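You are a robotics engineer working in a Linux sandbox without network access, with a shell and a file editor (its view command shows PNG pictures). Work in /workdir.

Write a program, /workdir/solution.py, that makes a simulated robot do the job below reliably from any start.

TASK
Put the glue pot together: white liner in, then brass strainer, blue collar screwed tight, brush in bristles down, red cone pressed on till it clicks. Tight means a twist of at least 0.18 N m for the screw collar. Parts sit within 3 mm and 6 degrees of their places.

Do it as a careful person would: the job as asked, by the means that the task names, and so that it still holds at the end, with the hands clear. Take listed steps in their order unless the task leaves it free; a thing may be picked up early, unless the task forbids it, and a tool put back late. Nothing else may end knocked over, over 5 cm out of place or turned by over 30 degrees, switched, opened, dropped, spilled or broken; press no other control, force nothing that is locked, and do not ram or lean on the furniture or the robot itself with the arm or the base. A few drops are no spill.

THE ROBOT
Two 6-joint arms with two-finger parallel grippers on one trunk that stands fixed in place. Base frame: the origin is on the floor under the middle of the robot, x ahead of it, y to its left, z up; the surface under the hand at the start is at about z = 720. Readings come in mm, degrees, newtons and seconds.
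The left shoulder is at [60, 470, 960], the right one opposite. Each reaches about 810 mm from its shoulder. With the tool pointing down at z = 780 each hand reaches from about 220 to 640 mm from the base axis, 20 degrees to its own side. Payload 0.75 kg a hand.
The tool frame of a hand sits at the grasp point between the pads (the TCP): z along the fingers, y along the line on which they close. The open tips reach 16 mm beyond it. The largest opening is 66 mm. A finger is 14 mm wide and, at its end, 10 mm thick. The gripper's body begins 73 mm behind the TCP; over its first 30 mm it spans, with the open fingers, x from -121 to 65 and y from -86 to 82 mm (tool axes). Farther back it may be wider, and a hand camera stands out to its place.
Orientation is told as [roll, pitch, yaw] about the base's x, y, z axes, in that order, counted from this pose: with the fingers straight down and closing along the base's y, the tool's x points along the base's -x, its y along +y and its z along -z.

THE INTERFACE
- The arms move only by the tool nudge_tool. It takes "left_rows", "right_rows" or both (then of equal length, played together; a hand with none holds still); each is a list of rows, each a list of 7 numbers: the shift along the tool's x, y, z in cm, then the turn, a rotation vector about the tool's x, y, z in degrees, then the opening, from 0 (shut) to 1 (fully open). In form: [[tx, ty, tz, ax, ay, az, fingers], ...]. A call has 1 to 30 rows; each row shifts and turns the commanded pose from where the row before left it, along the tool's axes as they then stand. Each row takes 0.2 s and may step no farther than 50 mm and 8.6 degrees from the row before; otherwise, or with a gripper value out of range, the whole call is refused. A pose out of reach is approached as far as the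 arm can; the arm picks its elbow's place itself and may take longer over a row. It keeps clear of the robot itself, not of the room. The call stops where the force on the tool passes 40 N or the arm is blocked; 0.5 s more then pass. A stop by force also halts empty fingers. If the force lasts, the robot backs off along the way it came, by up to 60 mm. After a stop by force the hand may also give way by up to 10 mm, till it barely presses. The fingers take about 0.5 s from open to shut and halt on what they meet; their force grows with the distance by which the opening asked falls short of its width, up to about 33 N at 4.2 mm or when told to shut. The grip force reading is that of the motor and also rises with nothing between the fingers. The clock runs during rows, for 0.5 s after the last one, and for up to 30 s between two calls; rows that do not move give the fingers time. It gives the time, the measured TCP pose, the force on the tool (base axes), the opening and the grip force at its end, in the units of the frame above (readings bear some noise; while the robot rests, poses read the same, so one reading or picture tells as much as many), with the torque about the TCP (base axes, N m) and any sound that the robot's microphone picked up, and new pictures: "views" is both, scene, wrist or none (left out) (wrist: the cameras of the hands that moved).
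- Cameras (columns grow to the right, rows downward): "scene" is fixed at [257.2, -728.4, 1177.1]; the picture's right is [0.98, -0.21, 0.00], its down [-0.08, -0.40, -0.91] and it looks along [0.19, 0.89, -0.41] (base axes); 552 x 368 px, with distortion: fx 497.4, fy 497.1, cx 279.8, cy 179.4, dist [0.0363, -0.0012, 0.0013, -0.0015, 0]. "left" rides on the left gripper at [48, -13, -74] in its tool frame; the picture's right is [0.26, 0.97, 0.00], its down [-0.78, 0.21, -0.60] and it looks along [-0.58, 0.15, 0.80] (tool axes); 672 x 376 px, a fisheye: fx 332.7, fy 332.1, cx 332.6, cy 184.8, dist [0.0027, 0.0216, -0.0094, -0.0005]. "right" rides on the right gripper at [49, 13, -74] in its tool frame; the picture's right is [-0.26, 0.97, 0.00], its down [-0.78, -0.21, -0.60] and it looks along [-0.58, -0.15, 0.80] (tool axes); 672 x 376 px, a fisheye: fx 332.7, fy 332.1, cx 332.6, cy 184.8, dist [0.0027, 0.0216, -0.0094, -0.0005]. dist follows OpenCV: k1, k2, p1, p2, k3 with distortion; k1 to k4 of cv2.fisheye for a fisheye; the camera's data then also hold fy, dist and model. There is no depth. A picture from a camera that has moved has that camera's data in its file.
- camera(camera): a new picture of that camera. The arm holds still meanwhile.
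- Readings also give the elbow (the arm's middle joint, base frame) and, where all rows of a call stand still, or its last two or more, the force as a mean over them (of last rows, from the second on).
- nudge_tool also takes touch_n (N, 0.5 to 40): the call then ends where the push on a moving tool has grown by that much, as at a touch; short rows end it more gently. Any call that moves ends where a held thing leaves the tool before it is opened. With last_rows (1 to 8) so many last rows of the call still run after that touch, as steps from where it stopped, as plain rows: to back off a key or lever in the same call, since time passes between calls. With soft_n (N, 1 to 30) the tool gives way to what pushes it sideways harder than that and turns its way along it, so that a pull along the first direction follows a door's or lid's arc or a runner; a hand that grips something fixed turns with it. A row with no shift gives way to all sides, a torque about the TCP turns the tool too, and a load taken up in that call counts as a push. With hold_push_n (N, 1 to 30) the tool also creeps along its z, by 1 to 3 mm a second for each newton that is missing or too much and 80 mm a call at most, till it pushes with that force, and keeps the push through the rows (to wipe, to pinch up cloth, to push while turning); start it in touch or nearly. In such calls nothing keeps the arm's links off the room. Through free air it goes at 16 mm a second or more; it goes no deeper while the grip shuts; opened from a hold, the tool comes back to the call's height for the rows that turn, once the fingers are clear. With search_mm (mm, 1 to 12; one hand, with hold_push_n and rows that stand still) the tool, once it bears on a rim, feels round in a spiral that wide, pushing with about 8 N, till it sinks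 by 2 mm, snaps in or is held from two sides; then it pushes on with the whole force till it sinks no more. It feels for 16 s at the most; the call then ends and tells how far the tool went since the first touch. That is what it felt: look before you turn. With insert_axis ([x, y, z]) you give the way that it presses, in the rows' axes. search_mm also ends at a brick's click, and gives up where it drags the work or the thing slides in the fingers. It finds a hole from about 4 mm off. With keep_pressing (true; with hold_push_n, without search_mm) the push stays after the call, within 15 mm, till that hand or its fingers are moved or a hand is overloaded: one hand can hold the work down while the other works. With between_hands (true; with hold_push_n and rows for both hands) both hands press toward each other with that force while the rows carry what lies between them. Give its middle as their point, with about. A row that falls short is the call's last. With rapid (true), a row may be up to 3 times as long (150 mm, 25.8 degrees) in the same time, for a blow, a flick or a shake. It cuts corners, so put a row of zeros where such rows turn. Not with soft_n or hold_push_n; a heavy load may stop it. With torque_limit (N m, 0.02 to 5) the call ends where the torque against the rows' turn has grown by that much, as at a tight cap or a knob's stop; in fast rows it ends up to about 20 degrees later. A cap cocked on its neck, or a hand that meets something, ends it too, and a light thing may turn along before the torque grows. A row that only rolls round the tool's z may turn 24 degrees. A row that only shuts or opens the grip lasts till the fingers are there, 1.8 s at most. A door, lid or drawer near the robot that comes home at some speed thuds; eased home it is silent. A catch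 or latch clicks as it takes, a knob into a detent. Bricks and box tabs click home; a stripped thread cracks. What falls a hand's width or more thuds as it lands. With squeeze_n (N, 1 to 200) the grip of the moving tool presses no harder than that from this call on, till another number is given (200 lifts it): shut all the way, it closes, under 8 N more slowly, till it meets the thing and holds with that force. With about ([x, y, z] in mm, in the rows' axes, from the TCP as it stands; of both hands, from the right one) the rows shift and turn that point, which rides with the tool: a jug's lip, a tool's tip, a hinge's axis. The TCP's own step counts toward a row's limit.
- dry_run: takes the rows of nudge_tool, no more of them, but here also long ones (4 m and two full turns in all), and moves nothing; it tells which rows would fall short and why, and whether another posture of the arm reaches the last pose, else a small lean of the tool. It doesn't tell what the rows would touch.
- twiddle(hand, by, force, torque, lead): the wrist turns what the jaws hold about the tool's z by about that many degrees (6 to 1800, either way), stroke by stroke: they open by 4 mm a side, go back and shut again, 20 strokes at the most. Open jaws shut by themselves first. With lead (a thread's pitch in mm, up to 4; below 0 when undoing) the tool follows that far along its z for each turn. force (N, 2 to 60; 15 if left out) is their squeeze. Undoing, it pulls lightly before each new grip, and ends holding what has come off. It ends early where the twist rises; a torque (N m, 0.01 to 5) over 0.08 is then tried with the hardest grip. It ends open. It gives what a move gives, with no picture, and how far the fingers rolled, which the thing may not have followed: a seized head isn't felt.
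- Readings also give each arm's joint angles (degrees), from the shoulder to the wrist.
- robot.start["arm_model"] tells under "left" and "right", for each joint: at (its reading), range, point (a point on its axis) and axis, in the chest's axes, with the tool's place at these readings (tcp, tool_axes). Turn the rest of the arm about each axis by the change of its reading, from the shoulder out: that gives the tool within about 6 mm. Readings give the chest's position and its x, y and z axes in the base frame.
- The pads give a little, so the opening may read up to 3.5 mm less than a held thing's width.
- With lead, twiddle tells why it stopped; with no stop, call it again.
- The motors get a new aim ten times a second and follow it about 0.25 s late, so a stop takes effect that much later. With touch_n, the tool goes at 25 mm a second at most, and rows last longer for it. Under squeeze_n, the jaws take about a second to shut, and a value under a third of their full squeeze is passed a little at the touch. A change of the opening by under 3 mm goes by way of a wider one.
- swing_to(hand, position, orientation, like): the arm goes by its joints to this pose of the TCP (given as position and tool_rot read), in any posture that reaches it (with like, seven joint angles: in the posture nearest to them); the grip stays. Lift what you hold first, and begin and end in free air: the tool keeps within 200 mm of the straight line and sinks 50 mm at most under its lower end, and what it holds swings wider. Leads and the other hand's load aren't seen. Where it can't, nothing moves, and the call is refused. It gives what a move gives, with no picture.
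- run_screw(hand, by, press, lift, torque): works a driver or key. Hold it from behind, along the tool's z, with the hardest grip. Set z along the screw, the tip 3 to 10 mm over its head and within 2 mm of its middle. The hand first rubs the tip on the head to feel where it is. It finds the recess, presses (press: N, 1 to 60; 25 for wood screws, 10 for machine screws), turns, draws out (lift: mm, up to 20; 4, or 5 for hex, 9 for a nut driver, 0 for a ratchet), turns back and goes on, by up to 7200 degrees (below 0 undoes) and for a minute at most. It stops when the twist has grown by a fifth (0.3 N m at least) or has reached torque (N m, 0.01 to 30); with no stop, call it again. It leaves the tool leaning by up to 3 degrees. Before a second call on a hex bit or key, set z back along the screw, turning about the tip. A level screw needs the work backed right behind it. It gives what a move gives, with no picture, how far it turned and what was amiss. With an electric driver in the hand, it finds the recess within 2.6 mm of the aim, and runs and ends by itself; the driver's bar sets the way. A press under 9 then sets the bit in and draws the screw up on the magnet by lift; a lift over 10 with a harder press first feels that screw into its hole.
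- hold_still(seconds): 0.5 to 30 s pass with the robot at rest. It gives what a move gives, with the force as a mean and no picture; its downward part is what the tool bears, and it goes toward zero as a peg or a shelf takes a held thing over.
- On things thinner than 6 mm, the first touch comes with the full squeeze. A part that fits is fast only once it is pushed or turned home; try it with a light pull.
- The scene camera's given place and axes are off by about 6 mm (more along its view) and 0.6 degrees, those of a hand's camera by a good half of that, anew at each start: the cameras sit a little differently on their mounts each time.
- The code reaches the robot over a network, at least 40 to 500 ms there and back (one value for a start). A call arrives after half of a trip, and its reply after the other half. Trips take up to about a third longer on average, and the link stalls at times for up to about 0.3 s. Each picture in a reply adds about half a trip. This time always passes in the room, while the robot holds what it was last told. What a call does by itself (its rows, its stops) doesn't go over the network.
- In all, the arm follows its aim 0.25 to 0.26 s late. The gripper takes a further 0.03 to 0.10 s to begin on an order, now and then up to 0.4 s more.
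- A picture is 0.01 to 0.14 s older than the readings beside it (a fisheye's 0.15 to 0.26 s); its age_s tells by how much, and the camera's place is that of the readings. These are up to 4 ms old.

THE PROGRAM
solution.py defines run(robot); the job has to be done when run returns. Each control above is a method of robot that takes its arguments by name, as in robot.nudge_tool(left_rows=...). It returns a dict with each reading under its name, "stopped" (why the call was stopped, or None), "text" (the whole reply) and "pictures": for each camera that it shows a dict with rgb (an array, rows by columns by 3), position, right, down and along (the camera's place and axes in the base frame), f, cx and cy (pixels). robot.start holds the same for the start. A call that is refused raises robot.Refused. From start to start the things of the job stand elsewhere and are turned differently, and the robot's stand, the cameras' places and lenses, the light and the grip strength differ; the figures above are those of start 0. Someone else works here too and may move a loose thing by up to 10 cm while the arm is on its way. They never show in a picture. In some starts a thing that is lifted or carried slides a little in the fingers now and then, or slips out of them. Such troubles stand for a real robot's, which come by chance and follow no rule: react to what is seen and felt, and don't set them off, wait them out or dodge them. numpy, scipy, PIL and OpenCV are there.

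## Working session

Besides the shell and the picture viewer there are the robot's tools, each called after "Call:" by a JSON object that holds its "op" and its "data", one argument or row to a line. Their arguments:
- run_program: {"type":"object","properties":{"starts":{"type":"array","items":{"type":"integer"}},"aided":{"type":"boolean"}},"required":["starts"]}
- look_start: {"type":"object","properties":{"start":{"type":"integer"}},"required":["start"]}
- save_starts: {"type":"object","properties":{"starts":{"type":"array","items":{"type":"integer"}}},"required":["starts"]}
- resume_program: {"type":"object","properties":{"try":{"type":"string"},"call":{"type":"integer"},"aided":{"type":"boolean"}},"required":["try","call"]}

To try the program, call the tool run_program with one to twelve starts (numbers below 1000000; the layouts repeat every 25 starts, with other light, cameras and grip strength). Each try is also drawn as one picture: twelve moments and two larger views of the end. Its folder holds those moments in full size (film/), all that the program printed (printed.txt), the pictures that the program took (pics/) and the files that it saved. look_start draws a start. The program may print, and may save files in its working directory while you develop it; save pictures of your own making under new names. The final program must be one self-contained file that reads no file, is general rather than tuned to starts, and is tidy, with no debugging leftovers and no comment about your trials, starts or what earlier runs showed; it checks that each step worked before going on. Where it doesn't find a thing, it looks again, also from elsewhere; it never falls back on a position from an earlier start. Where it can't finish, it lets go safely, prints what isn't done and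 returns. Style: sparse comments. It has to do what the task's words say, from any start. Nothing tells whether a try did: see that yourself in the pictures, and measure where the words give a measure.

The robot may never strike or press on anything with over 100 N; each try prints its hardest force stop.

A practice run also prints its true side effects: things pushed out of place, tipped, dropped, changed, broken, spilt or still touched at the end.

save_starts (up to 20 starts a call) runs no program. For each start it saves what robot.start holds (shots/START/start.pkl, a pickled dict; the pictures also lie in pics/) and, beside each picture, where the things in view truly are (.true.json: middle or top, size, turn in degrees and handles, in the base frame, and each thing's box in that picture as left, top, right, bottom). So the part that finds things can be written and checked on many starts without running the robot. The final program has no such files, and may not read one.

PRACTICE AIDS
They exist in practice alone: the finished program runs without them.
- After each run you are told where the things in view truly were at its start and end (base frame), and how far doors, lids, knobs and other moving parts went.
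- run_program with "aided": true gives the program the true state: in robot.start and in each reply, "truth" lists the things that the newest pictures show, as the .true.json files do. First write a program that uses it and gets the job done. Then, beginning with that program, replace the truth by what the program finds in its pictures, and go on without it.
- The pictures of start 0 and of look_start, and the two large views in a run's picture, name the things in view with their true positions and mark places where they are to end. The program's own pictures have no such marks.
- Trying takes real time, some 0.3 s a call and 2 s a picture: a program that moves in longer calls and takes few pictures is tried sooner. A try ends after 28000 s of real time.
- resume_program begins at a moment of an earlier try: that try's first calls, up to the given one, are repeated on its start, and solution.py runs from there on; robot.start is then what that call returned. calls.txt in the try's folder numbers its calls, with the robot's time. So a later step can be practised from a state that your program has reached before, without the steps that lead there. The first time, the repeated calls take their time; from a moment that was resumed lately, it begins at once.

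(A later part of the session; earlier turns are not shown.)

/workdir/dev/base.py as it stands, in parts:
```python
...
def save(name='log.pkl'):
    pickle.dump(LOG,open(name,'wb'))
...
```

Call:
{"op": "run_program", "data": {
  "starts": [168,169,170,171,172,173,174,175,176,177,178,179]
}}

```text
start 168: the program ran to its end; ended at 591 s after 206 calls; force stops 0; side effects: none; picture: runs/046_start168/film.png
truly, at the start (base frame, mm): glue pot middle [544.0, -97.0, 759.0], turned -109.0 degrees; liner middle [530.0, 134.0, 755.0], turned -128.0 degrees; strainer middle [410.0, 9.0, 755.0], turned -63.0 degrees; pot brush middle [353.0, 90.0, 777.0], turned 51.0 degrees; screw collar middle [433.0, 181.0, 740.0], turned 146.0 degrees; cone cap middle [413.0, -143.0, 748.0], turned -103.0 degrees; brush holder middle [542.0, 40.0, 749.0], turned -90.0 degrees; gluer switch middle [632.0, 305.0, 831.0], turned to -45.0 degrees (shut -45.0, open 45.0); belt switch middle [632.0, 362.0, 831.0], turned to -45.0 degrees (shut -45.0, open 45.0)
truly, at the end (base frame, mm): glue pot middle [518.0, -121.0, 759.0], turned -108.0 degrees; screw collar middle [518.0, -121.0, 810.0], turned 129.0 degrees; cone cap middle [518.0, -121.0, 849.0], turned -113.0 degrees; belt switch middle [632.0, 362.0, 831.0], turned to -45.0 degrees (shut -45.0, open 45.0); belt speed dial middle [632.0, 419.0, 831.0], turned to -45.0 degrees (shut -45.0, open 45.0); gluer switch middle [632.0, 305.0, 831.0], turned to -45.0 degrees (shut -45.0, open 45.0); heater switch middle [632.0, 476.0, 831.0], turned to -45.0 degrees (shut -45.0, open 45.0); temperature dial middle [632.0, 533.0, 831.0], turned to 0.0 degrees (shut -45.0, open 45.0)
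truly, parts that move: gluer switch turns from -45 (shut) to 45 (open) degrees: -45 at the start, -45 to -45 on the way, -45 at the end; belt switch turns from -45 (shut) to 45 (open) degrees: -45 at the start, -45 to -45 on the way, -45 at the end; belt speed dial turns from -45 (shut) to 45 (open) degrees: -45 at the start, -45 to -45 on the way, -45 at the end; heater switch turns from -45 (shut) to 45 (open) degrees: -45 at the start, -45 to -45 on the way, -45 at the end; temperature dial turns from -45 (shut) to 45 (open) degrees: 0 at the start, 0 to 0 on the way, 0 at the end
The glue pot is put together.

start 169: the program ran to its end; ended at 764 s after 223 calls; force stops 0; side effects: none; picture: runs/046_start169/film.png
truly, at the start (base frame, mm): glue pot middle [497.0, -56.0, 759.0], turned -83.0 degrees; liner middle [491.0, 96.0, 755.0], turned -174.0 degrees; strainer middle [537.0, 187.0, 755.0], turned 119.0 degrees; pot brush middle [641.0, -119.0, 777.0], turned -94.0 degrees; screw collar middle [522.0, -190.0, 740.0], turned -61.0 degrees; cone cap middle [630.0, -266.0, 748.0], turned -70.0 degrees
truly, at the end (base frame, mm): glue pot middle [486.0, -66.0, 759.0], turned -86.0 degrees; screw collar middle [486.0, -66.0, 810.0], turned -97.0 degrees; cone cap middle [486.0, -66.0, 849.0], turned -48.0 degrees; heater switch middle [732.0, 376.0, 831.0], turned to -45.0 degrees (shut -45.0, open 45.0); belt speed dial middle [732.0, 319.0, 831.0], turned to -45.0 degrees (shut -45.0, open 45.0); temperature dial middle [732.0, 433.0, 831.0], turned to 0.0 degrees (shut -45.0, open 45.0); belt switch middle [732.0, 262.0, 831.0], turned to -45.0 degrees (shut -45.0, open 45.0); gluer switch middle [732.0, 205.0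, 831.0], turned to -45.0 degrees (shut -45.0, open 45.0)
truly, parts that move: belt speed dial turns from -45 (shut) to 45 (open) degrees: -45 at the start, -45 to -45 on the way, -45 at the end; gluer switch turns from -45 (shut) to 45 (open) degrees: -45 at the start, -45 to -45 on the way, -45 at the end; belt switch turns from -45 (shut) to 45 (open) degrees: -45 at the start, -45 to -45 on the way, -45 at the end; heater switch turns from -45 (shut) to 45 (open) degrees: -45 at the start, -45 to -45 on the way, -45 at the end; temperature dial turns from -45 (shut) to 45 (open) degrees: 0 at the start, 0 to 0 on the way, 0 at the end
With the cone: the cone has moved.
The glue pot is put together.

start 170: the program ran to its end; ended at 546 s after 185 calls; force stops 0; side effects: none; picture: runs/046_start170/film.png
truly, at the start (base frame, mm): glue pot middle [370.0, 140.0, 759.0], turned -90.0 degrees; liner middle [377.0, 294.0, 755.0], turned 59.0 degrees; strainer middle [367.0, 379.0, 755.0], turned 37.0 degrees; pot brush middle [351.0, -74.0, 777.0], turned -73.0 degrees; screw collar middle [328.0, 19.0, 740.0], turned -18.0 degrees; cone cap middle [498.0, -3.0, 748.0], turned -39.0 degrees; brush holder middle [492.0, 140.0, 749.0], turned -90.0 degrees; gluer switch middle [582.0, 405.0, 831.0], turned to -45.0 degrees (shut -45.0, open 45.0); belt switch middle [582.0, 462.0, 831.0], turned to -45.0 degrees (shut -45.0, open 45.0); belt speed dial middle [582.0, 519.0, 831.0], turned to -45.0 degrees (shut -45.0, open 45.0); heater switch middle [582.0, 576.0, 831.0], turned to -45.0 degrees (shut -45.0, open 45.0); temperature dial middle [582.0, 633.0, 831.0], turned to 0.0 degrees (shut -45.0, open 45.0)
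truly, at the end (base frame, mm): glue pot middle [371.0, 140.0, 759.0], turned -90.0 degrees; screw collar middle [371.0, 140.0, 810.0], turned 43.0 degrees; cone cap middle [371.0, 140.0, 849.0], turned -36.0 degrees; belt switch middle [582.0, 462.0, 831.0], turned to -45.0 degrees (shut -45.0, open 45.0); gluer switch middle [582.0, 405.0, 831.0], turned to -45.0 degrees (shut -45.0, open 45.0); belt speed dial middle [582.0, 519.0, 831.0], turned to -45.0 degrees (shut -45.0, open 45.0); temperature dial middle [582.0, 633.0, 831.0], turned to 0.0 degrees (shut -45.0, open 45.0); brush holder middle [492.0, 140.0, 749.0], turned -90.0 degrees
truly, parts that move: gluer switch turns from -45 (shut) to 45 (open) degrees: -45 at the start, -45 to -45 on the way, -45 at the end; belt switch turns from -45 (shut) to 45 (open) degrees: -45 at the start, -45 to -45 on the way, -45 at the end; belt speed dial turns from -45 (shut) to 45 (open) degrees: -45 at the start, -45 to -45 on the way, -45 at the end; heater switch turns from -45 (shut) to 45 (open) degrees: -45 at the start, -45 to -45 on the way, -45 at the end; temperature dial turns from -45 (shut) to 45 (open) degrees: 0 at the start, 0 to 0 on the way, 0 at the end
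The glue pot is put together.

start 171: the program ran to its end; ended at 547 s after 204 calls; force stops 0; side effects: none; picture: runs/046_start171/film.png
truly, at the start (base frame, mm): glue pot middle [424.0, 27.0, 759.0], turned -89.0 degrees; liner middle [481.0, 216.0, 755.0], turned 94.0 degrees; strainer middle [366.0, 173.0, 755.0], turned -38.0 degrees; pot brush middle [528.0, -188.0, 777.0], turned 155.0 degrees; screw collar middle [395.0, -172.0, 740.0], turned -162.0 degrees; cone cap middle [538.0, 95.0, 748.0], turned -110.0 degrees; brush holder middle [542.0, -10.0, 749.0], turned -90.0 degrees; gluer switch middle [632.0, 255.0, 831.0], turned to -45.0 degrees (shut -45.0, open 45.0); belt switch middle [632.0, 312.0, 831.0], turned to -45.0 degrees (shut -45.0, open 45.0); belt speed dial middle [632.0, 369.0, 831.0], turned to -45.0 degrees (shut -45.0, open 45.0)
truly, at the end (base frame, mm): glue pot middle [425.0, 26.0, 759.0], turned -89.0 degrees; screw collar middle [425.0, 26.0, 810.0], turned -161.0 degrees; cone cap middle [425.0, 26.0, 849.0], turned -111.0 degrees; belt speed dial middle [632.0, 369.0, 831.0], turned to -45.0 degrees (shut -45.0, open 45.0); heater switch middle [632.0, 426.0, 831.0], turned to -45.0 degrees (shut -45.0, open 45.0); belt switch middle [632.0, 312.0, 831.0], turned to -45.0 degrees (shut -45.0, open 45.0); temperature dial middle [632.0, 483.0, 831.0], turned to 0.0 degrees (shut -45.0, open 45.0); gluer switch middle [632.0, 255.0, 831.0], turned to -45.0 degrees (shut -45.0, open 45.0)
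truly, parts that move: gluer switch turns from -45 (shut) to 45 (open) degrees: -45 at the start, -45 to -45 on the way, -45 at the end; belt switch turns from -45 (shut) to 45 (open) degrees: -45 at the start, -45 to -45 on the way, -45 at the end; belt speed dial turns from -45 (shut) to 45 (open) degrees: -45 at the start, -45 to -45 on the way, -45 at the end; heater switch turns from -45 (shut) to 45 (open) degrees: -45 at the start, -45 to -45 on the way, -45 at the end; temperature dial turns from -45 (shut) to 45 (open) degrees: 0 at the start, 0 to 0 on the way, 0 at the end
The glue pot is put together.

start 172: the program ran to its end; ended at 501 s after 179 calls; force stops 0; side effects: none; picture: runs/046_start172/film.png
truly, at the start (base frame, mm): glue pot middle [383.0, 62.0, 759.0], turned -87.0 degrees; liner middle [341.0, 206.0, 755.0], turned -20.0 degrees; strainer middle [469.0, 296.0, 755.0], turned -73.0 degrees; pot brush middle [307.0, -47.0, 777.0], turned -176.0 degrees; screw collar middle [375.0, -101.0, 740.0], turned 179.0 degrees; cone cap middle [430.0, 178.0, 748.0], turned 120.0 degrees; gluer switch middle [582.0, 355.0, 831.0], turned to -45.0 degrees (shut -45.0, open 45.0); brush holder middle [492.0, 90.0, 749.0], turned -90.0 degrees; belt switch middle [582.0, 412.0, 831.0], turned to -45.0 degrees (shut -45.0, open 45.0); heater switch middle [582.0, 526.0, 831.0], turned to -45.0 degrees (shut -45.0, open 45.0); temperature dial middle [582.0, 583.0, 831.0], turned to 0.0 degrees (shut -45.0, open 45.0)
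truly, at the end (base frame, mm): glue pot middle [385.0, 62.0, 759.0], turned -89.0 degrees; screw collar middle [385.0, 62.0, 810.0], turned 141.0 degrees; cone cap middle [385.0, 62.0, 849.0], turned 39.0 degrees; gluer switch middle [582.0, 355.0, 831.0], turned to -45.0 degrees (shut -45.0, open 45.0); belt switch middle [582.0, 412.0, 831.0], turned to -45.0 degrees (shut -45.0, open 45.0); belt speed dial middle [582.0, 469.0, 831.0], turned to -45.0 degrees (shut -45.0, open 45.0); heater switch middle [582.0, 526.0, 831.0], turned to -45.0 degrees (shut -45.0, open 45.0); temperature dial middle [582.0, 583.0, 831.0], turned to 0.0 degrees (shut -45.0, open 45.0); brush holder middle [492.0, 90.0, 749.0], turned -90.0 degrees
truly, parts that move: gluer switch turns from -45 (shut) to 45 (open) degrees: -45 at the start, -45 to -45 on the way, -45 at the end; belt switch turns from -45 (shut) to 45 (open) degrees: -45 at the start, -45 to -45 on the way, -45 at the end; heater switch turns from -45 (shut) to 45 (open) degrees: -45 at the start, -45 to -45 on the way, -45 at the end; temperature dial turns from -45 (shut) to 45 (open) degrees: 0 at the start, 0 to 0 on the way, 0 at the end; belt speed dial turns from -45 (shut) to 45 (open) degrees: -45 at the start, -45 to -45 on the way, -45 at the end
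The glue pot is put together.

start 173: the program ran to its end; ended at 520 s after 188 calls; force stops 0; side effects: none; picture: runs/046_start173/film.png
truly, at the start (base frame, mm): glue pot middle [362.0, -104.0, 759.0], turned 4.0 degrees; liner middle [306.0, 129.0, 755.0], turned 140.0 degrees; strainer middle [429.0, 44.0, 755.0], turned -106.0 degrees; pot brush middle [470.0, -278.0, 777.0], turned -54.0 degrees; screw collar middle [342.0, -264.0, 740.0], turned -38.0 degrees; cone cap middle [473.0, -186.0, 748.0], turned 178.0 degrees; gluer switch middle [582.0, 205.0, 831.0], turned to -45.0 degrees (shut -45.0, open 45.0); brush holder middle [492.0, -60.0, 749.0], turned -90.0 degrees; belt switch middle [582.0, 262.0, 831.0], turned to -45.0 degrees (shut -45.0, open 45.0)
truly, at the end (base frame, mm): glue pot middle [363.0, -103.0, 759.0], turned 3.0 degrees; screw collar middle [363.0, -103.0, 810.0], turned -37.0 degrees; cone cap middle [363.0, -103.0, 849.0], turned -142.0 degrees; heater switch middle [582.0, 376.0, 831.0], turned to -45.0 degrees (shut -45.0, open 45.0); belt speed dial middle [582.0, 319.0, 831.0], turned to -45.0 degrees (shut -45.0, open 45.0); temperature dial middle [582.0, 433.0, 831.0], turned to 0.0 degrees (shut -45.0, open 45.0); belt switch middle [582.0, 262.0, 831.0], turned to -45.0 degrees (shut -45.0, open 45.0); gluer switch middle [582.0, 205.0, 831.0], turned to -45.0 degrees (shut -45.0, open 45.0); brush holder middle [492.0, -60.0, 749.0], turned -90.0 degrees
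truly, parts that move: gluer switch turns from -45 (shut) to 45 (open) degrees: -45 at the start, -45 to -45 on the way, -45 at the end; belt switch turns from -45 (shut) to 45 (open) degrees: -45 at the start, -45 to -45 on the way, -45 at the end; temperature dial turns from -45 (shut) to 45 (open) degrees: 0 at the start, 0 to 0 on the way, 0 at the end; belt speed dial turns from -45 (shut) to 45 (open) degrees: -45 at the start, -45 to -45 on the way, -45 at the end; heater switch turns from -45 (shut) to 45 (open) degrees: -45 at the start, -45 to -45 on the way, -45 at the end
The glue pot is put together.

start 174: the program ran to its end; ended at 534 s after 192 calls; force stops 0; side effects: none; picture: runs/046_start174/film.png
truly, at the start (base frame, mm): glue pot middle [465.0, -72.0, 759.0], turned -85.0 degrees; liner middle [494.0, 154.0, 755.0], turned 82.0 degrees; strainer middle [517.0, 51.0, 755.0], turned -72.0 degrees; pot brush middle [590.0, 113.0, 777.0], turned -55.0 degrees; screw collar middle [425.0, 54.0, 740.0], turned 10.0 degrees; cone cap middle [432.0, -181.0, 748.0], turned 7.0 degrees; gluer switch middle [682.0, 205.0, 831.0], turned to -45.0 degrees (shut -45.0, open 45.0); belt switch middle [682.0, 262.0, 831.0], turned to -45.0 degrees (shut -45.0, open 45.0); brush holder middle [592.0, -60.0, 749.0], turned -90.0 degrees; belt speed dial middle [682.0, 319.0, 831.0], turned to -45.0 degrees (shut -45.0, open 45.0); heater switch middle [682.0, 376.0, 831.0], turned to -45.0 degrees (shut -45.0, open 45.0); temperature dial middle [682.0, 433.0, 831.0], turned to 0.0 degrees (shut -45.0, open 45.0)
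truly, at the end (base frame, mm): glue pot middle [466.0, -72.0, 759.0], turned -85.0 degrees; screw collar middle [466.0, -72.0, 810.0], turned -27.0 degrees; cone cap middle [466.0, -72.0, 849.0], turned -15.0 degrees; heater switch middle [682.0, 376.0, 831.0], turned to -45.0 degrees (shut -45.0, open 45.0); belt speed dial middle [682.0, 319.0, 831.0], turned to -45.0 degrees (shut -45.0, open 45.0); temperature dial middle [682.0, 433.0, 831.0], turned to 0.0 degrees (shut -45.0, open 45.0); belt switch middle [682.0, 262.0, 831.0], turned to -45.0 degrees (shut -45.0, open 45.0); gluer switch middle [682.0, 205.0, 831.0], turned to -45.0 degrees (shut -45.0, open 45.0)
truly, parts that move: gluer switch turns from -45 (shut) to 45 (open) degrees: -45 at the start, -45 to -45 on the way, -45 at the end; belt switch turns from -45 (shut) to 45 (open) degrees: -45 at the start, -45 to -45 on the way, -45 at the end; belt speed dial turns from -45 (shut) to 45 (open) degrees: -45 at the start, -45 to -45 on the way, -45 at the end; heater switch turns from -45 (shut) to 45 (open) degrees: -45 at the start, -45 to -45 on the way, -45 at the end; temperature dial turns from -45 (shut) to 45 (open) degrees: 0 at the start, 0 to 0 on the way, 0 at the end
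With the cone: the cone has moved.
The glue pot is put together.

start 175: the program ran to its end; ended at 630 s after 199 calls; force stops 0; side effects: none; picture: runs/046_start175/film.png
truly, at the start (base frame, mm): glue pot middle [457.0, -91.0, 759.0], turned -86.0 degrees; liner middle [526.0, 185.0, 755.0], turned -6.0 degrees; strainer middle [539.0, 60.0, 755.0], turned -27.0 degrees; pot brush middle [414.0, 47.0, 777.0], turned 87.0 degrees; screw collar middle [444.0, -239.0, 740.0], turned 71.0 degrees; cone cap middle [533.0, -221.0, 748.0], turned 46.0 degrees; gluer switch middle [682.0, 205.0, 831.0], turned to -45.0 degrees (shut -45.0, open 45.0); brush holder middle [592.0, -60.0, 749.0], turned -90.0 degrees; belt switch middle [682.0, 262.0, 831.0], turned to -45.0 degrees (shut -45.0, open 45.0)
truly, at the end (base frame, mm): glue pot middle [457.0, -89.0, 759.0], turned -87.0 degrees; screw collar middle [457.0, -89.0, 810.0], turned 77.0 degrees; cone cap middle [457.0, -89.0, 849.0], turned 56.0 degrees; heater switch middle [682.0, 376.0, 831.0], turned to -45.0 degrees (shut -45.0, open 45.0); belt speed dial middle [682.0, 319.0, 831.0], turned to -45.0 degrees (shut -45.0, open 45.0); temperature dial middle [682.0, 433.0, 831.0], turned to 0.0 degrees (shut -45.0, open 45.0); belt switch middle [682.0, 262.0, 831.0], turned to -45.0 degrees (shut -45.0, open 45.0); gluer switch middle [682.0, 205.0, 831.0], turned to -45.0 degrees (shut -45.0, open 45.0)
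truly, parts that move: gluer switch turns from -45 (shut) to 45 (open) degrees: -45 at the start, -45 to -45 on the way, -45 at the end; belt switch turns from -45 (shut) to 45 (open) degrees: -45 at the start, -45 to -45 on the way, -45 at the end; belt speed dial turns from -45 (shut) to 45 (open) degrees: -45 at the start, -45 to -45 on the way, -45 at the end; heater switch turns from -45 (shut) to 45 (open) degrees: -45 at the start, -45 to -45 on the way, -45 at the end; temperature dial turns from -45 (shut) to 45 (open) degrees: 0 at the start, 0 to 0 on the way, 0 at the end
With the collar: the collar has moved.
The glue pot is put together.

start 176: the program ran to its end; ended at 513 s after 193 calls; force stops 0; side effects: none; picture: runs/046_start176/film.png
truly, at the start (base frame, mm): glue pot middle [359.0, 35.0, 759.0], turned -81.0 degrees; liner middle [495.0, 143.0, 755.0], turned -8.0 degrees; strainer middle [436.0, 223.0, 755.0], turned -126.0 degrees; pot brush middle [329.0, -109.0, 777.0], turned -15.0 degrees; screw collar middle [492.0, -49.0, 740.0], turned -70.0 degrees; cone cap middle [403.0, -137.0, 748.0], turned -76.0 degrees; gluer switch middle [582.0, 305.0, 831.0], turned to -45.0 degrees (shut -45.0, open 45.0); belt switch middle [582.0, 362.0, 831.0], turned to -45.0 degrees (shut -45.0, open 45.0); belt speed dial middle [582.0, 419.0, 831.0], turned to -45.0 degrees (shut -45.0, open 45.0); brush holder middle [492.0, 40.0, 749.0], turned -90.0 degrees; heater switch middle [582.0, 476.0, 831.0], turned to -45.0 degrees (shut -45.0, open 45.0); temperature dial middle [582.0, 533.0, 831.0], turned to 0.0 degrees (shut -45.0, open 45.0)
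truly, at the end (base frame, mm): glue pot middle [360.0, 34.0, 759.0], turned -81.0 degrees; screw collar middle [360.0, 34.0, 810.0], turned -53.0 degrees; cone cap middle [360.0, 34.0, 849.0], turned -65.0 degrees; belt switch middle [582.0, 362.0, 831.0], turned to -45.0 degrees (shut -45.0, open 45.0); belt speed dial middle [582.0, 419.0, 831.0], turned to -45.0 degrees (shut -45.0, open 45.0); gluer switch middle [582.0, 305.0, 831.0], turned to -45.0 degrees (shut -45.0, open 45.0); heater switch middle [582.0, 476.0, 831.0], turned to -45.0 degrees (shut -45.0, open 45.0); temperature dial middle [582.0, 533.0, 831.0], turned to 0.0 degrees (shut -45.0, open 45.0); brush holder middle [492.0, 40.0, 749.0], turned -90.0 degrees
truly, parts that move: gluer switch turns from -45 (shut) to 45 (open) degrees: -45 at the start, -45 to -45 on the way, -45 at the end; belt switch turns from -45 (shut) to 45 (open) degrees: -45 at the start, -45 to -45 on the way, -45 at the end; belt speed dial turns from -45 (shut) to 45 (open) degrees: -45 at the start, -45 to -45 on the way, -45 at the end; heater switch turns from -45 (shut) to 45 (open) degrees: -45 at the start, -45 to -45 on the way, -45 at the end; temperature dial turns from -45 (shut) to 45 (open) degrees: 0 at the start, 0 to 0 on the way, 0 at the end
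The glue pot is put together.

start 177: the program ran to its end; ended at 555 s after 190 calls; force stops 0; side effects: none; picture: runs/046_start177/film.png
truly, at the start (base frame, mm): glue pot middle [405.0, 96.0, 759.0], turned -83.0 degrees; liner middle [423.0, 252.0, 755.0], turned -162.0 degrees; strainer middle [554.0, 238.0, 755.0], turned 107.0 degrees; pot brush middle [557.0, -102.0, 777.0], turned 17.0 degrees; screw collar middle [464.0, -112.0, 740.0], turned 29.0 degrees; cone cap middle [456.0, -12.0, 748.0], turned 99.0 degrees; gluer switch middle [632.0, 355.0, 831.0], turned to -45.0 degrees (shut -45.0, open 45.0); brush holder middle [542.0, 90.0, 749.0], turned -90.0 degrees; belt switch middle [632.0, 412.0, 831.0], turned to -45.0 degrees (shut -45.0, open 45.0); belt speed dial middle [632.0, 469.0, 831.0], turned to -45.0 degrees (shut -45.0, open 45.0)
truly, at the end (base frame, mm): glue pot middle [405.0, 96.0, 759.0], turned -83.0 degrees; screw collar middle [405.0, 96.0, 810.0], turned 70.0 degrees; cone cap middle [405.0, 96.0, 849.0], turned 78.0 degrees; belt switch middle [632.0, 412.0, 831.0], turned to -45.0 degrees (shut -45.0, open 45.0); gluer switch middle [632.0, 355.0, 831.0], turned to -45.0 degrees (shut -45.0, open 45.0); belt speed dial middle [632.0, 469.0, 831.0], turned to -45.0 degrees (shut -45.0, open 45.0); heater switch middle [632.0, 526.0, 831.0], turned to -45.0 degrees (shut -45.0, open 45.0); temperature dial middle [632.0, 583.0, 831.0], turned to 0.0 degrees (shut -45.0, open 45.0); brush holder middle [542.0, 90.0, 749.0], turned -90.0 degrees
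truly, parts that move: gluer switch turns from -45 (shut) to 45 (open) degrees: -45 at the start, -45 to -45 on the way, -45 at the end; belt switch turns from -45 (shut) to 45 (open) degrees: -45 at the start, -45 to -45 on the way, -45 at the end; belt speed dial turns from -45 (shut) to 45 (open) degrees: -45 at the start, -45 to -45 on the way, -45 at the end; heater switch turns from -45 (shut) to 45 (open) degrees: -45 at the start, -45 to -45 on the way, -45 at the end; temperature dial turns from -45 (shut) to 45 (open) degrees: 0 at the start, 0 to 0 on the way, 0 at the end
The glue pot is put together.

start 178: the program ran to its end; ended at 538 s after 185 calls; force stops 0; side effects: none; picture: runs/046_start178/film.png
truly, at the start (base frame, mm): glue pot middle [439.0, 89.0, 759.0], turned -92.0 degrees; liner middle [553.0, 174.0, 755.0], turned 32.0 degrees; strainer middle [445.0, 262.0, 755.0], turned 71.0 degrees; pot brush middle [545.0, -3.0, 777.0], turned 176.0 degrees; screw collar middle [407.0, -29.0, 740.0], turned -132.0 degrees; cone cap middle [506.0, -96.0, 748.0], turned -58.0 degrees; gluer switch middle [682.0, 355.0, 831.0], turned to -45.0 degrees (shut -45.0, open 45.0); belt switch middle [682.0, 412.0, 831.0], turned to -45.0 degrees (shut -45.0, open 45.0); belt speed dial middle [682.0, 469.0, 831.0], turned to -45.0 degrees (shut -45.0, open 45.0); brush holder middle [592.0, 90.0, 749.0], turned -90.0 degrees; heater switch middle [682.0, 526.0, 831.0], turned to -45.0 degrees (shut -45.0, open 45.0); temperature dial middle [682.0, 583.0, 831.0], turned to 0.0 degrees (shut -45.0, open 45.0)
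truly, at the end (base frame, mm): glue pot middle [440.0, 88.0, 759.0], turned -92.0 degrees; screw collar middle [440.0, 88.0, 810.0], turned -119.0 degrees; cone cap middle [440.0, 88.0, 849.0], turned -100.0 degrees; belt switch middle [682.0, 412.0, 831.0], turned to -45.0 degrees (shut -45.0, open 45.0); gluer switch middle [682.0, 355.0, 831.0], turned to -45.0 degrees (shut -45.0, open 45.0); belt speed dial middle [682.0, 469.0, 831.0], turned to -45.0 degrees (shut -45.0, open 45.0); heater switch middle [682.0, 526.0, 831.0], turned to -45.0 degrees (shut -45.0, open 45.0); temperature dial middle [682.0, 583.0, 831.0], turned to 0.0 degrees (shut -45.0, open 45.0)
truly, parts that move: gluer switch turns from -45 (shut) to 45 (open) degrees: -45 at the start, -45 to -45 on the way, -45 at the end; belt switch turns from -45 (shut) to 45 (open) degrees: -45 at the start, -45 to -45 on the way, -45 at the end; belt speed dial turns from -45 (shut) to 45 (open) degrees: -45 at the start, -45 to -45 on the way, -45 at the end; heater switch turns from -45 (shut) to 45 (open) degrees: -45 at the start, -45 to -45 on the way, -45 at the end; temperature dial turns from -45 (shut) to 45 (open) degrees: 0 at the start, 0 to 0 on the way, 0 at the end
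With the liner: the liner has moved.
The glue pot is put together.

start 179: the program ran to its end; ended at 565 s after 196 calls; force stops 0; side effects: none; picture: runs/046_start179/film.png
truly, at the start (base frame, mm): glue pot middle [454.0, 47.0, 759.0], turned -94.0 degrees; liner middle [462.0, 161.0, 755.0], turned -113.0 degrees; strainer middle [596.0, 161.0, 755.0], turned -115.0 degrees; pot brush middle [517.0, -145.0, 777.0], turned 45.0 degrees; screw collar middle [435.0, -138.0, 740.0], turned 122.0 degrees; cone cap middle [585.0, -34.0, 748.0], turned -73.0 degrees; brush holder middle [592.0, 40.0, 749.0], turned -90.0 degrees; gluer switch middle [682.0, 305.0, 831.0], turned to -45.0 degrees (shut -45.0, open 45.0)
truly, at the end (base frame, mm): glue pot middle [455.0, 47.0, 759.0], turned -94.0 degrees; screw collar middle [455.0, 47.0, 810.0], turned 167.0 degrees; cone cap middle [455.0, 47.0, 849.0], turned -63.0 degrees; belt switch middle [682.0, 362.0, 831.0], turned to -45.0 degrees (shut -45.0, open 45.0); belt speed dial middle [682.0, 419.0, 831.0], turned to -45.0 degrees (shut -45.0, open 45.0); gluer switch middle [682.0, 305.0, 831.0], turned to -45.0 degrees (shut -45.0, open 45.0); heater switch middle [682.0, 476.0, 831.0], turned to -45.0 degrees (shut -45.0, open 45.0); temperature dial middle [682.0, 533.0, 831.0], turned to 0.0 degrees (shut -45.0, open 45.0)
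truly, parts that move: gluer switch turns from -45 (shut) to 45 (open) degrees: -45 at the start, -45 to -45 on the way, -45 at the end; belt switch turns from -45 (shut) to 45 (open) degrees: -45 at the start, -45 to -45 on the way, -45 at the end; belt speed dial turns from -45 (shut) to 45 (open) degrees: -45 at the start, -45 to -45 on the way, -45 at the end; heater switch turns from -45 (shut) to 45 (open) degrees: -45 at the start, -45 to -45 on the way, -45 at the end; temperature dial turns from -45 (shut) to 45 (open) degrees: 0 at the start, 0 to 0 on the way, 0 at the end
With the liner: the liner has moved.
The glue pot is put together.
```

View /workdir/runs/046_start168/film.png

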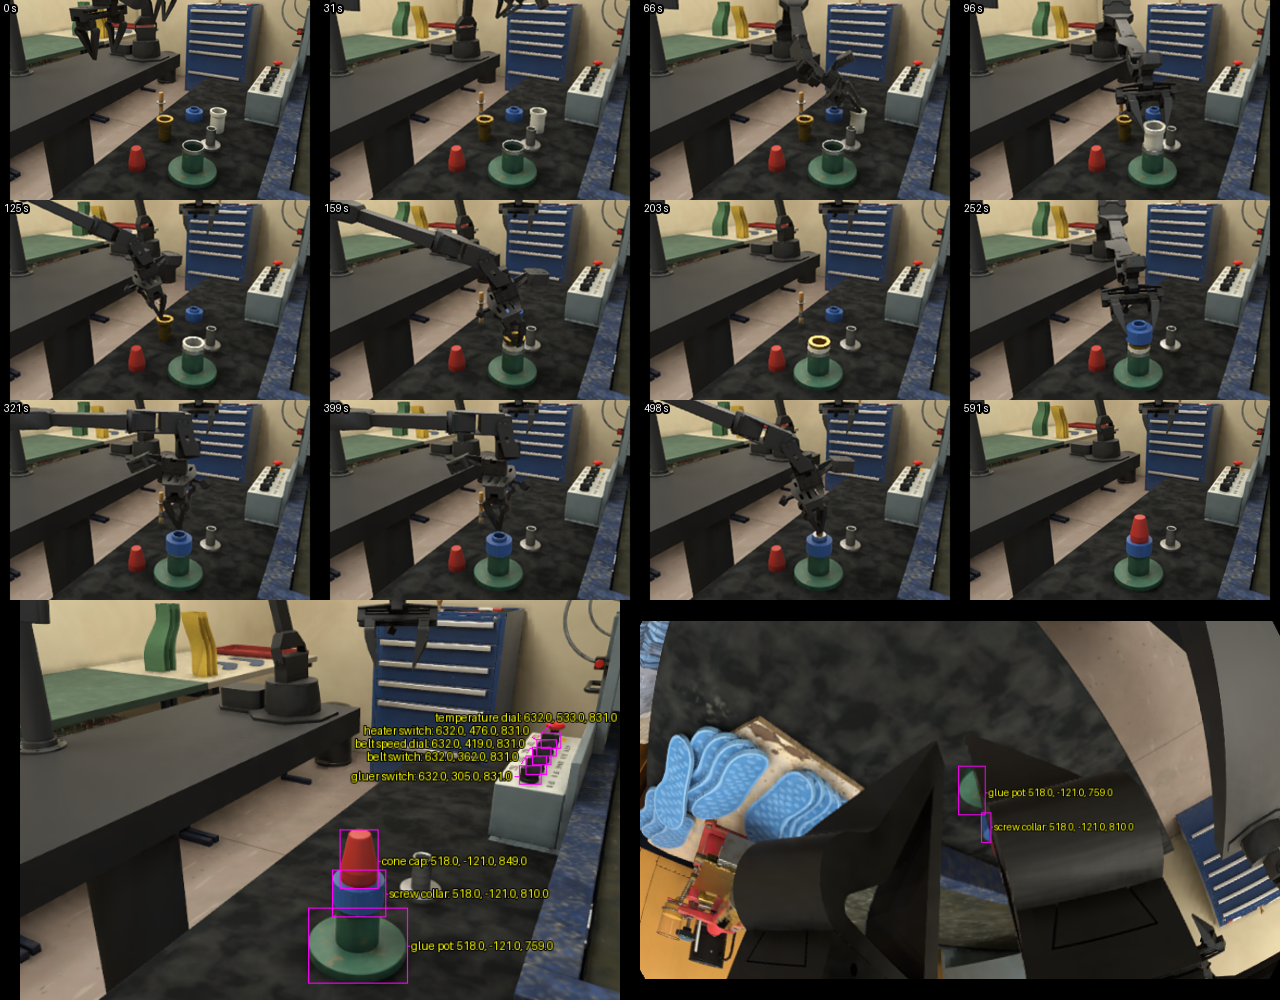

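View /workdir/runs/046_start169/film.png

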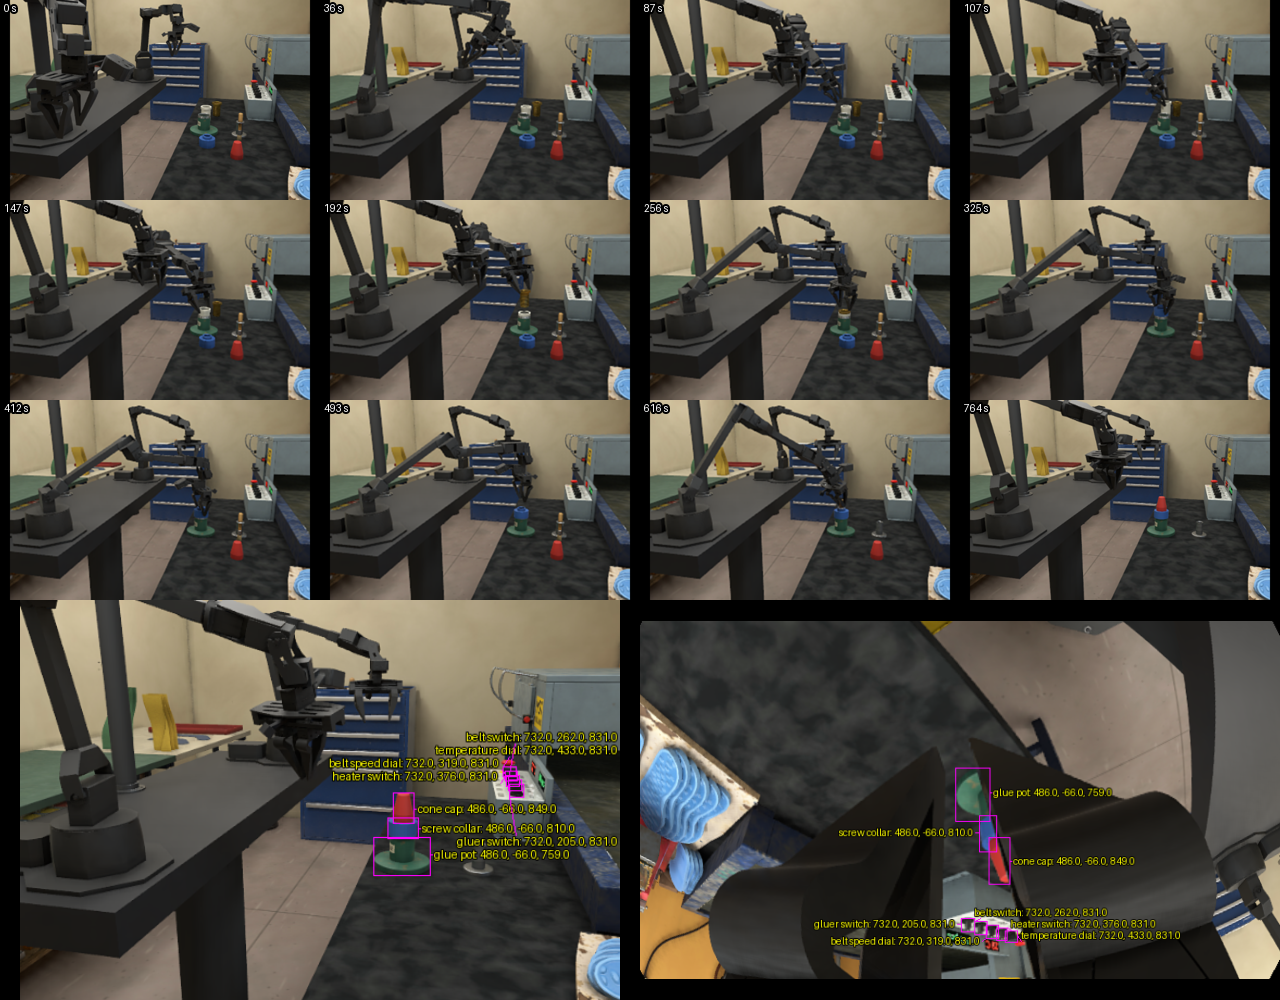

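```bash
cd /workdir && ls runs/046_start168 runs/046_start168/film && for s in $(seq 168 179); do echo "== $s"; cat runs/046_start$s/printed.txt | cut -c1-200 | head -8; done; head -30 runs/046_start168/calls.txt | cut -c1-250
```

```text
runs/046_start168:
calls.txt
film
film.png
pics
printed.txt
solution.py

runs/046_start168/film:
00_0s.png
01_31s.png
02_66s.png
03_96s.png
04_125s.png
05_159s.png
06_203s.png
07_252s.png
08_321s.png
09_399s.png
10_498s.png
11_591s.png
== 168
The glue pot is put together.
== 169
With the cone: the cone has moved.
The glue pot is put together.
== 170
The glue pot is put together.
== 171
The glue pot is put together.
== 172
The glue pot is put together.
== 173
The glue pot is put together.
== 174
With the cone: the cone has moved.
The glue pot is put together.
== 175
With the collar: the collar has moved.
The glue pot is put together.
== 176
The glue pot is put together.
== 177
The glue pot is put together.
== 178
With the liner: the liner has moved.
The glue pot is put together.
== 179
With the liner: the liner has moved.
The glue pot is put together.
1 8.0 s nudge_tool
2 9.0 s nudge_tool
3 12.9 s nudge_tool
4 13.9 s nudge_tool
5 24.6 s nudge_tool
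6 25.6 s nudge_tool
7 30.6 s nudge_tool
8 31.6 s nudge_tool
9 35.5 s nudge_tool
10 36.5 s nudge_tool
11 47.6 s nudge_tool
12 48.6 s nudge_tool
13 59.5 s nudge_tool
14 61.1 s nudge_tool
15 62.1 s nudge_tool
16 65.8 s nudge_tool
17 66.8 s nudge_tool
18 69.1 s nudge_tool
19 70.1 s nudge_tool
20 71.5 s nudge_tool
21 72.9 s nudge_tool
22 74.9 s nudge_tool
23 75.8 s nudge_tool
24 83.3 s nudge_tool
25 84.4 s nudge_tool
26 88.0 s nudge_tool
27 88.9 s nudge_tool
28 96.0 s nudge_tool
29 100.7 s nudge_tool
30 101.7 s nudge_tool
```

```bash
cd /workdir && python3 - <<'E'
import glob
from PIL import Image, ImageDraw
W,H=414,276
m=Image.new('RGB',(W*4,H*3))
for i,s in enumerate(range(168,180)):
    f=sorted(glob.glob(f'runs/046_start{s}/film/*.png'))[-1]
    im=Image.open(f).convert('RGB').resize((W,H))
    ImageDraw.Draw(im).text((4,4),str(s),fill=(255,255,0))
    m.paste(im,((i%4)*W,(i//4)*H))
m.save('/tmp/ends046.png')
E
ls runs/046_start174/pics | wc -l; ls runs/046_start174/pics | tail -40 | tr '\n' ' '; grep -n "has moved" -B25 -A6 solution.py | head -120
```

```text
184
194_right.json 194_right.png 195_left.json 195_left.png 195_right.json 195_right.png 198_left.json 198_left.png 198_right.json 198_right.png 202_right.json 202_right.png 204_right.json 204_right.png 206_right.json 206_right.png 208_right.json 208_right.png 213_right.json 213_right.png 215_left.json 215_left.png 215_right.json 215_right.png 219_left.json 219_left.png 219_right.json 219_right.png 224_left.json 224_left.png 224_right.json 224_right.png 226_left.json 226_left.png 226_right.json 226_right.png 229_left.json 229_left.png 229_right.json 229_right.png 890-            return self.sighting(view, name, base, frame).fit(4 * spread)
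891-        depths = min(int(2 * np.sqrt(ray @ spread[:3, :3] @ ray) / (0.04 * distance)), 4)
892-        guesses = [self.sighting(view, name, base + 0.04 * distance * k * ray, frame).slide(across, reach)
893-                   for k in range(-depths, depths + 1)]
894-        return max(guesses, key=lambda s: s.promise).fit(4 * spread)
895-
896-    def search(self, view, name, fallen):
897-        """Looks for the thing anywhere on the table: standing, or also lying and upside down."""
898-        shape, height, level, found = SHAPES[name], self.pose("table")[0][2], np.eye(3)[:2], []
899-
900-        def places(upright):
901-            return candidates(view, name, height, upright, self.chart)
902-
903-        def guess(place, frame, reach):
904-            return self.sighting(view, name, shape.resting(place, frame), frame).slide(level, reach)
905-
906-        for place, frame in product(places(True), (np.eye(3), DOWN)[:1 + fallen]):
907-            found.append(guess(place, frame, 16).fit(np.diag([10, 10, 10, 3, 3, 1.0]) ** 2))
908-        for place in places(False) if fallen else ():
909-            guesses = [guess(place, shape.lying(heading), 0.4 * shape.height + 5) for heading in range(0, 360, 15)]
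910-            for sighting in sorted(guesses, key=lambda s: -s.promise)[:4]:
911-                found.append(sighting.fit(np.diag([10, 10, 5, 5, 5, 10.0]) ** 2, (8, 6, 4, 3, 2, 2)))
912-        return [s for s in found if not self.chart or self.chart.margin(s.middle()) > -15]
913-
914-    def accept(self, sighting, observe, *slacks):
915:        """Takes the sighting in. If it is clear but surprising, the thing has moved: by one slack after the other."""
916-        for slack in slacks:
917-            if sighting.sure() and self.surprise(observe) > 4.2:
918-                self.loosen(sighting.name, slack)
919-        if self.surprise(observe) > (6 if sighting.sure() else 4.2):
920-            return False
921-        self.fuse(observe)
--
1477-                raise GiveUp(f"the {name} is nowhere to be seen")
1478-            with suppress(Trouble):
1479-                self.spot(name, self.overlook(patches.pop(0)), "scene")
1480-
1481-    def reconsider(self, name):
1482-        """Looks at a thing for which no way was found, and at its surroundings, each time from another side."""
1483-        rig, world = self.rig, self.world
1484-        hand = self.overlook(world.pose(name)[0] + rot([0, 0, 140 * self.tries]) @ [40, 0, 0])
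1485-        world.chart.add(self.spot(name, hand), rig.obstacles())
1486-        if not world.shows(name):
1487-            self.lost = name
1488-
1489-    def expect(self, name, place, *cameras, axis=UP):
1490-        """Makes sure that a thing still is about where and how it was."""
1491-        rig, world = self.rig, self.world
1492-        rig.look(*cameras, wanted=[name])
1493-        if not world.shows(cameras[0]):
1494-            world.unsettle()
1495-        if not (world.shows(name) and world.shows(cameras[0])):
1496-            rig.look(*HANDS, "scene", wanted=[name])
1497-        if not world.shows(name):
1498-            self.lost = name
1499-            raise Trouble(f"the {name} does not show")
1500-        base, frame, _ = world.pose(name)
1501-        if np.linalg.norm(base - place) > 15 or angle(frame[:, 2], axis) > 20:
1502:            raise Trouble(f"the {name} has moved")
1503-
1504-    def has_slipped(self, name):
1505-        return self.rig.arms[self.world.carrier(name)].opening < 0.5 * PARTS[name].width
1506-
1507-    def has_swung(self, name, held):
1508-        return angle(held[1], self.held(name)[1]) > 15
```

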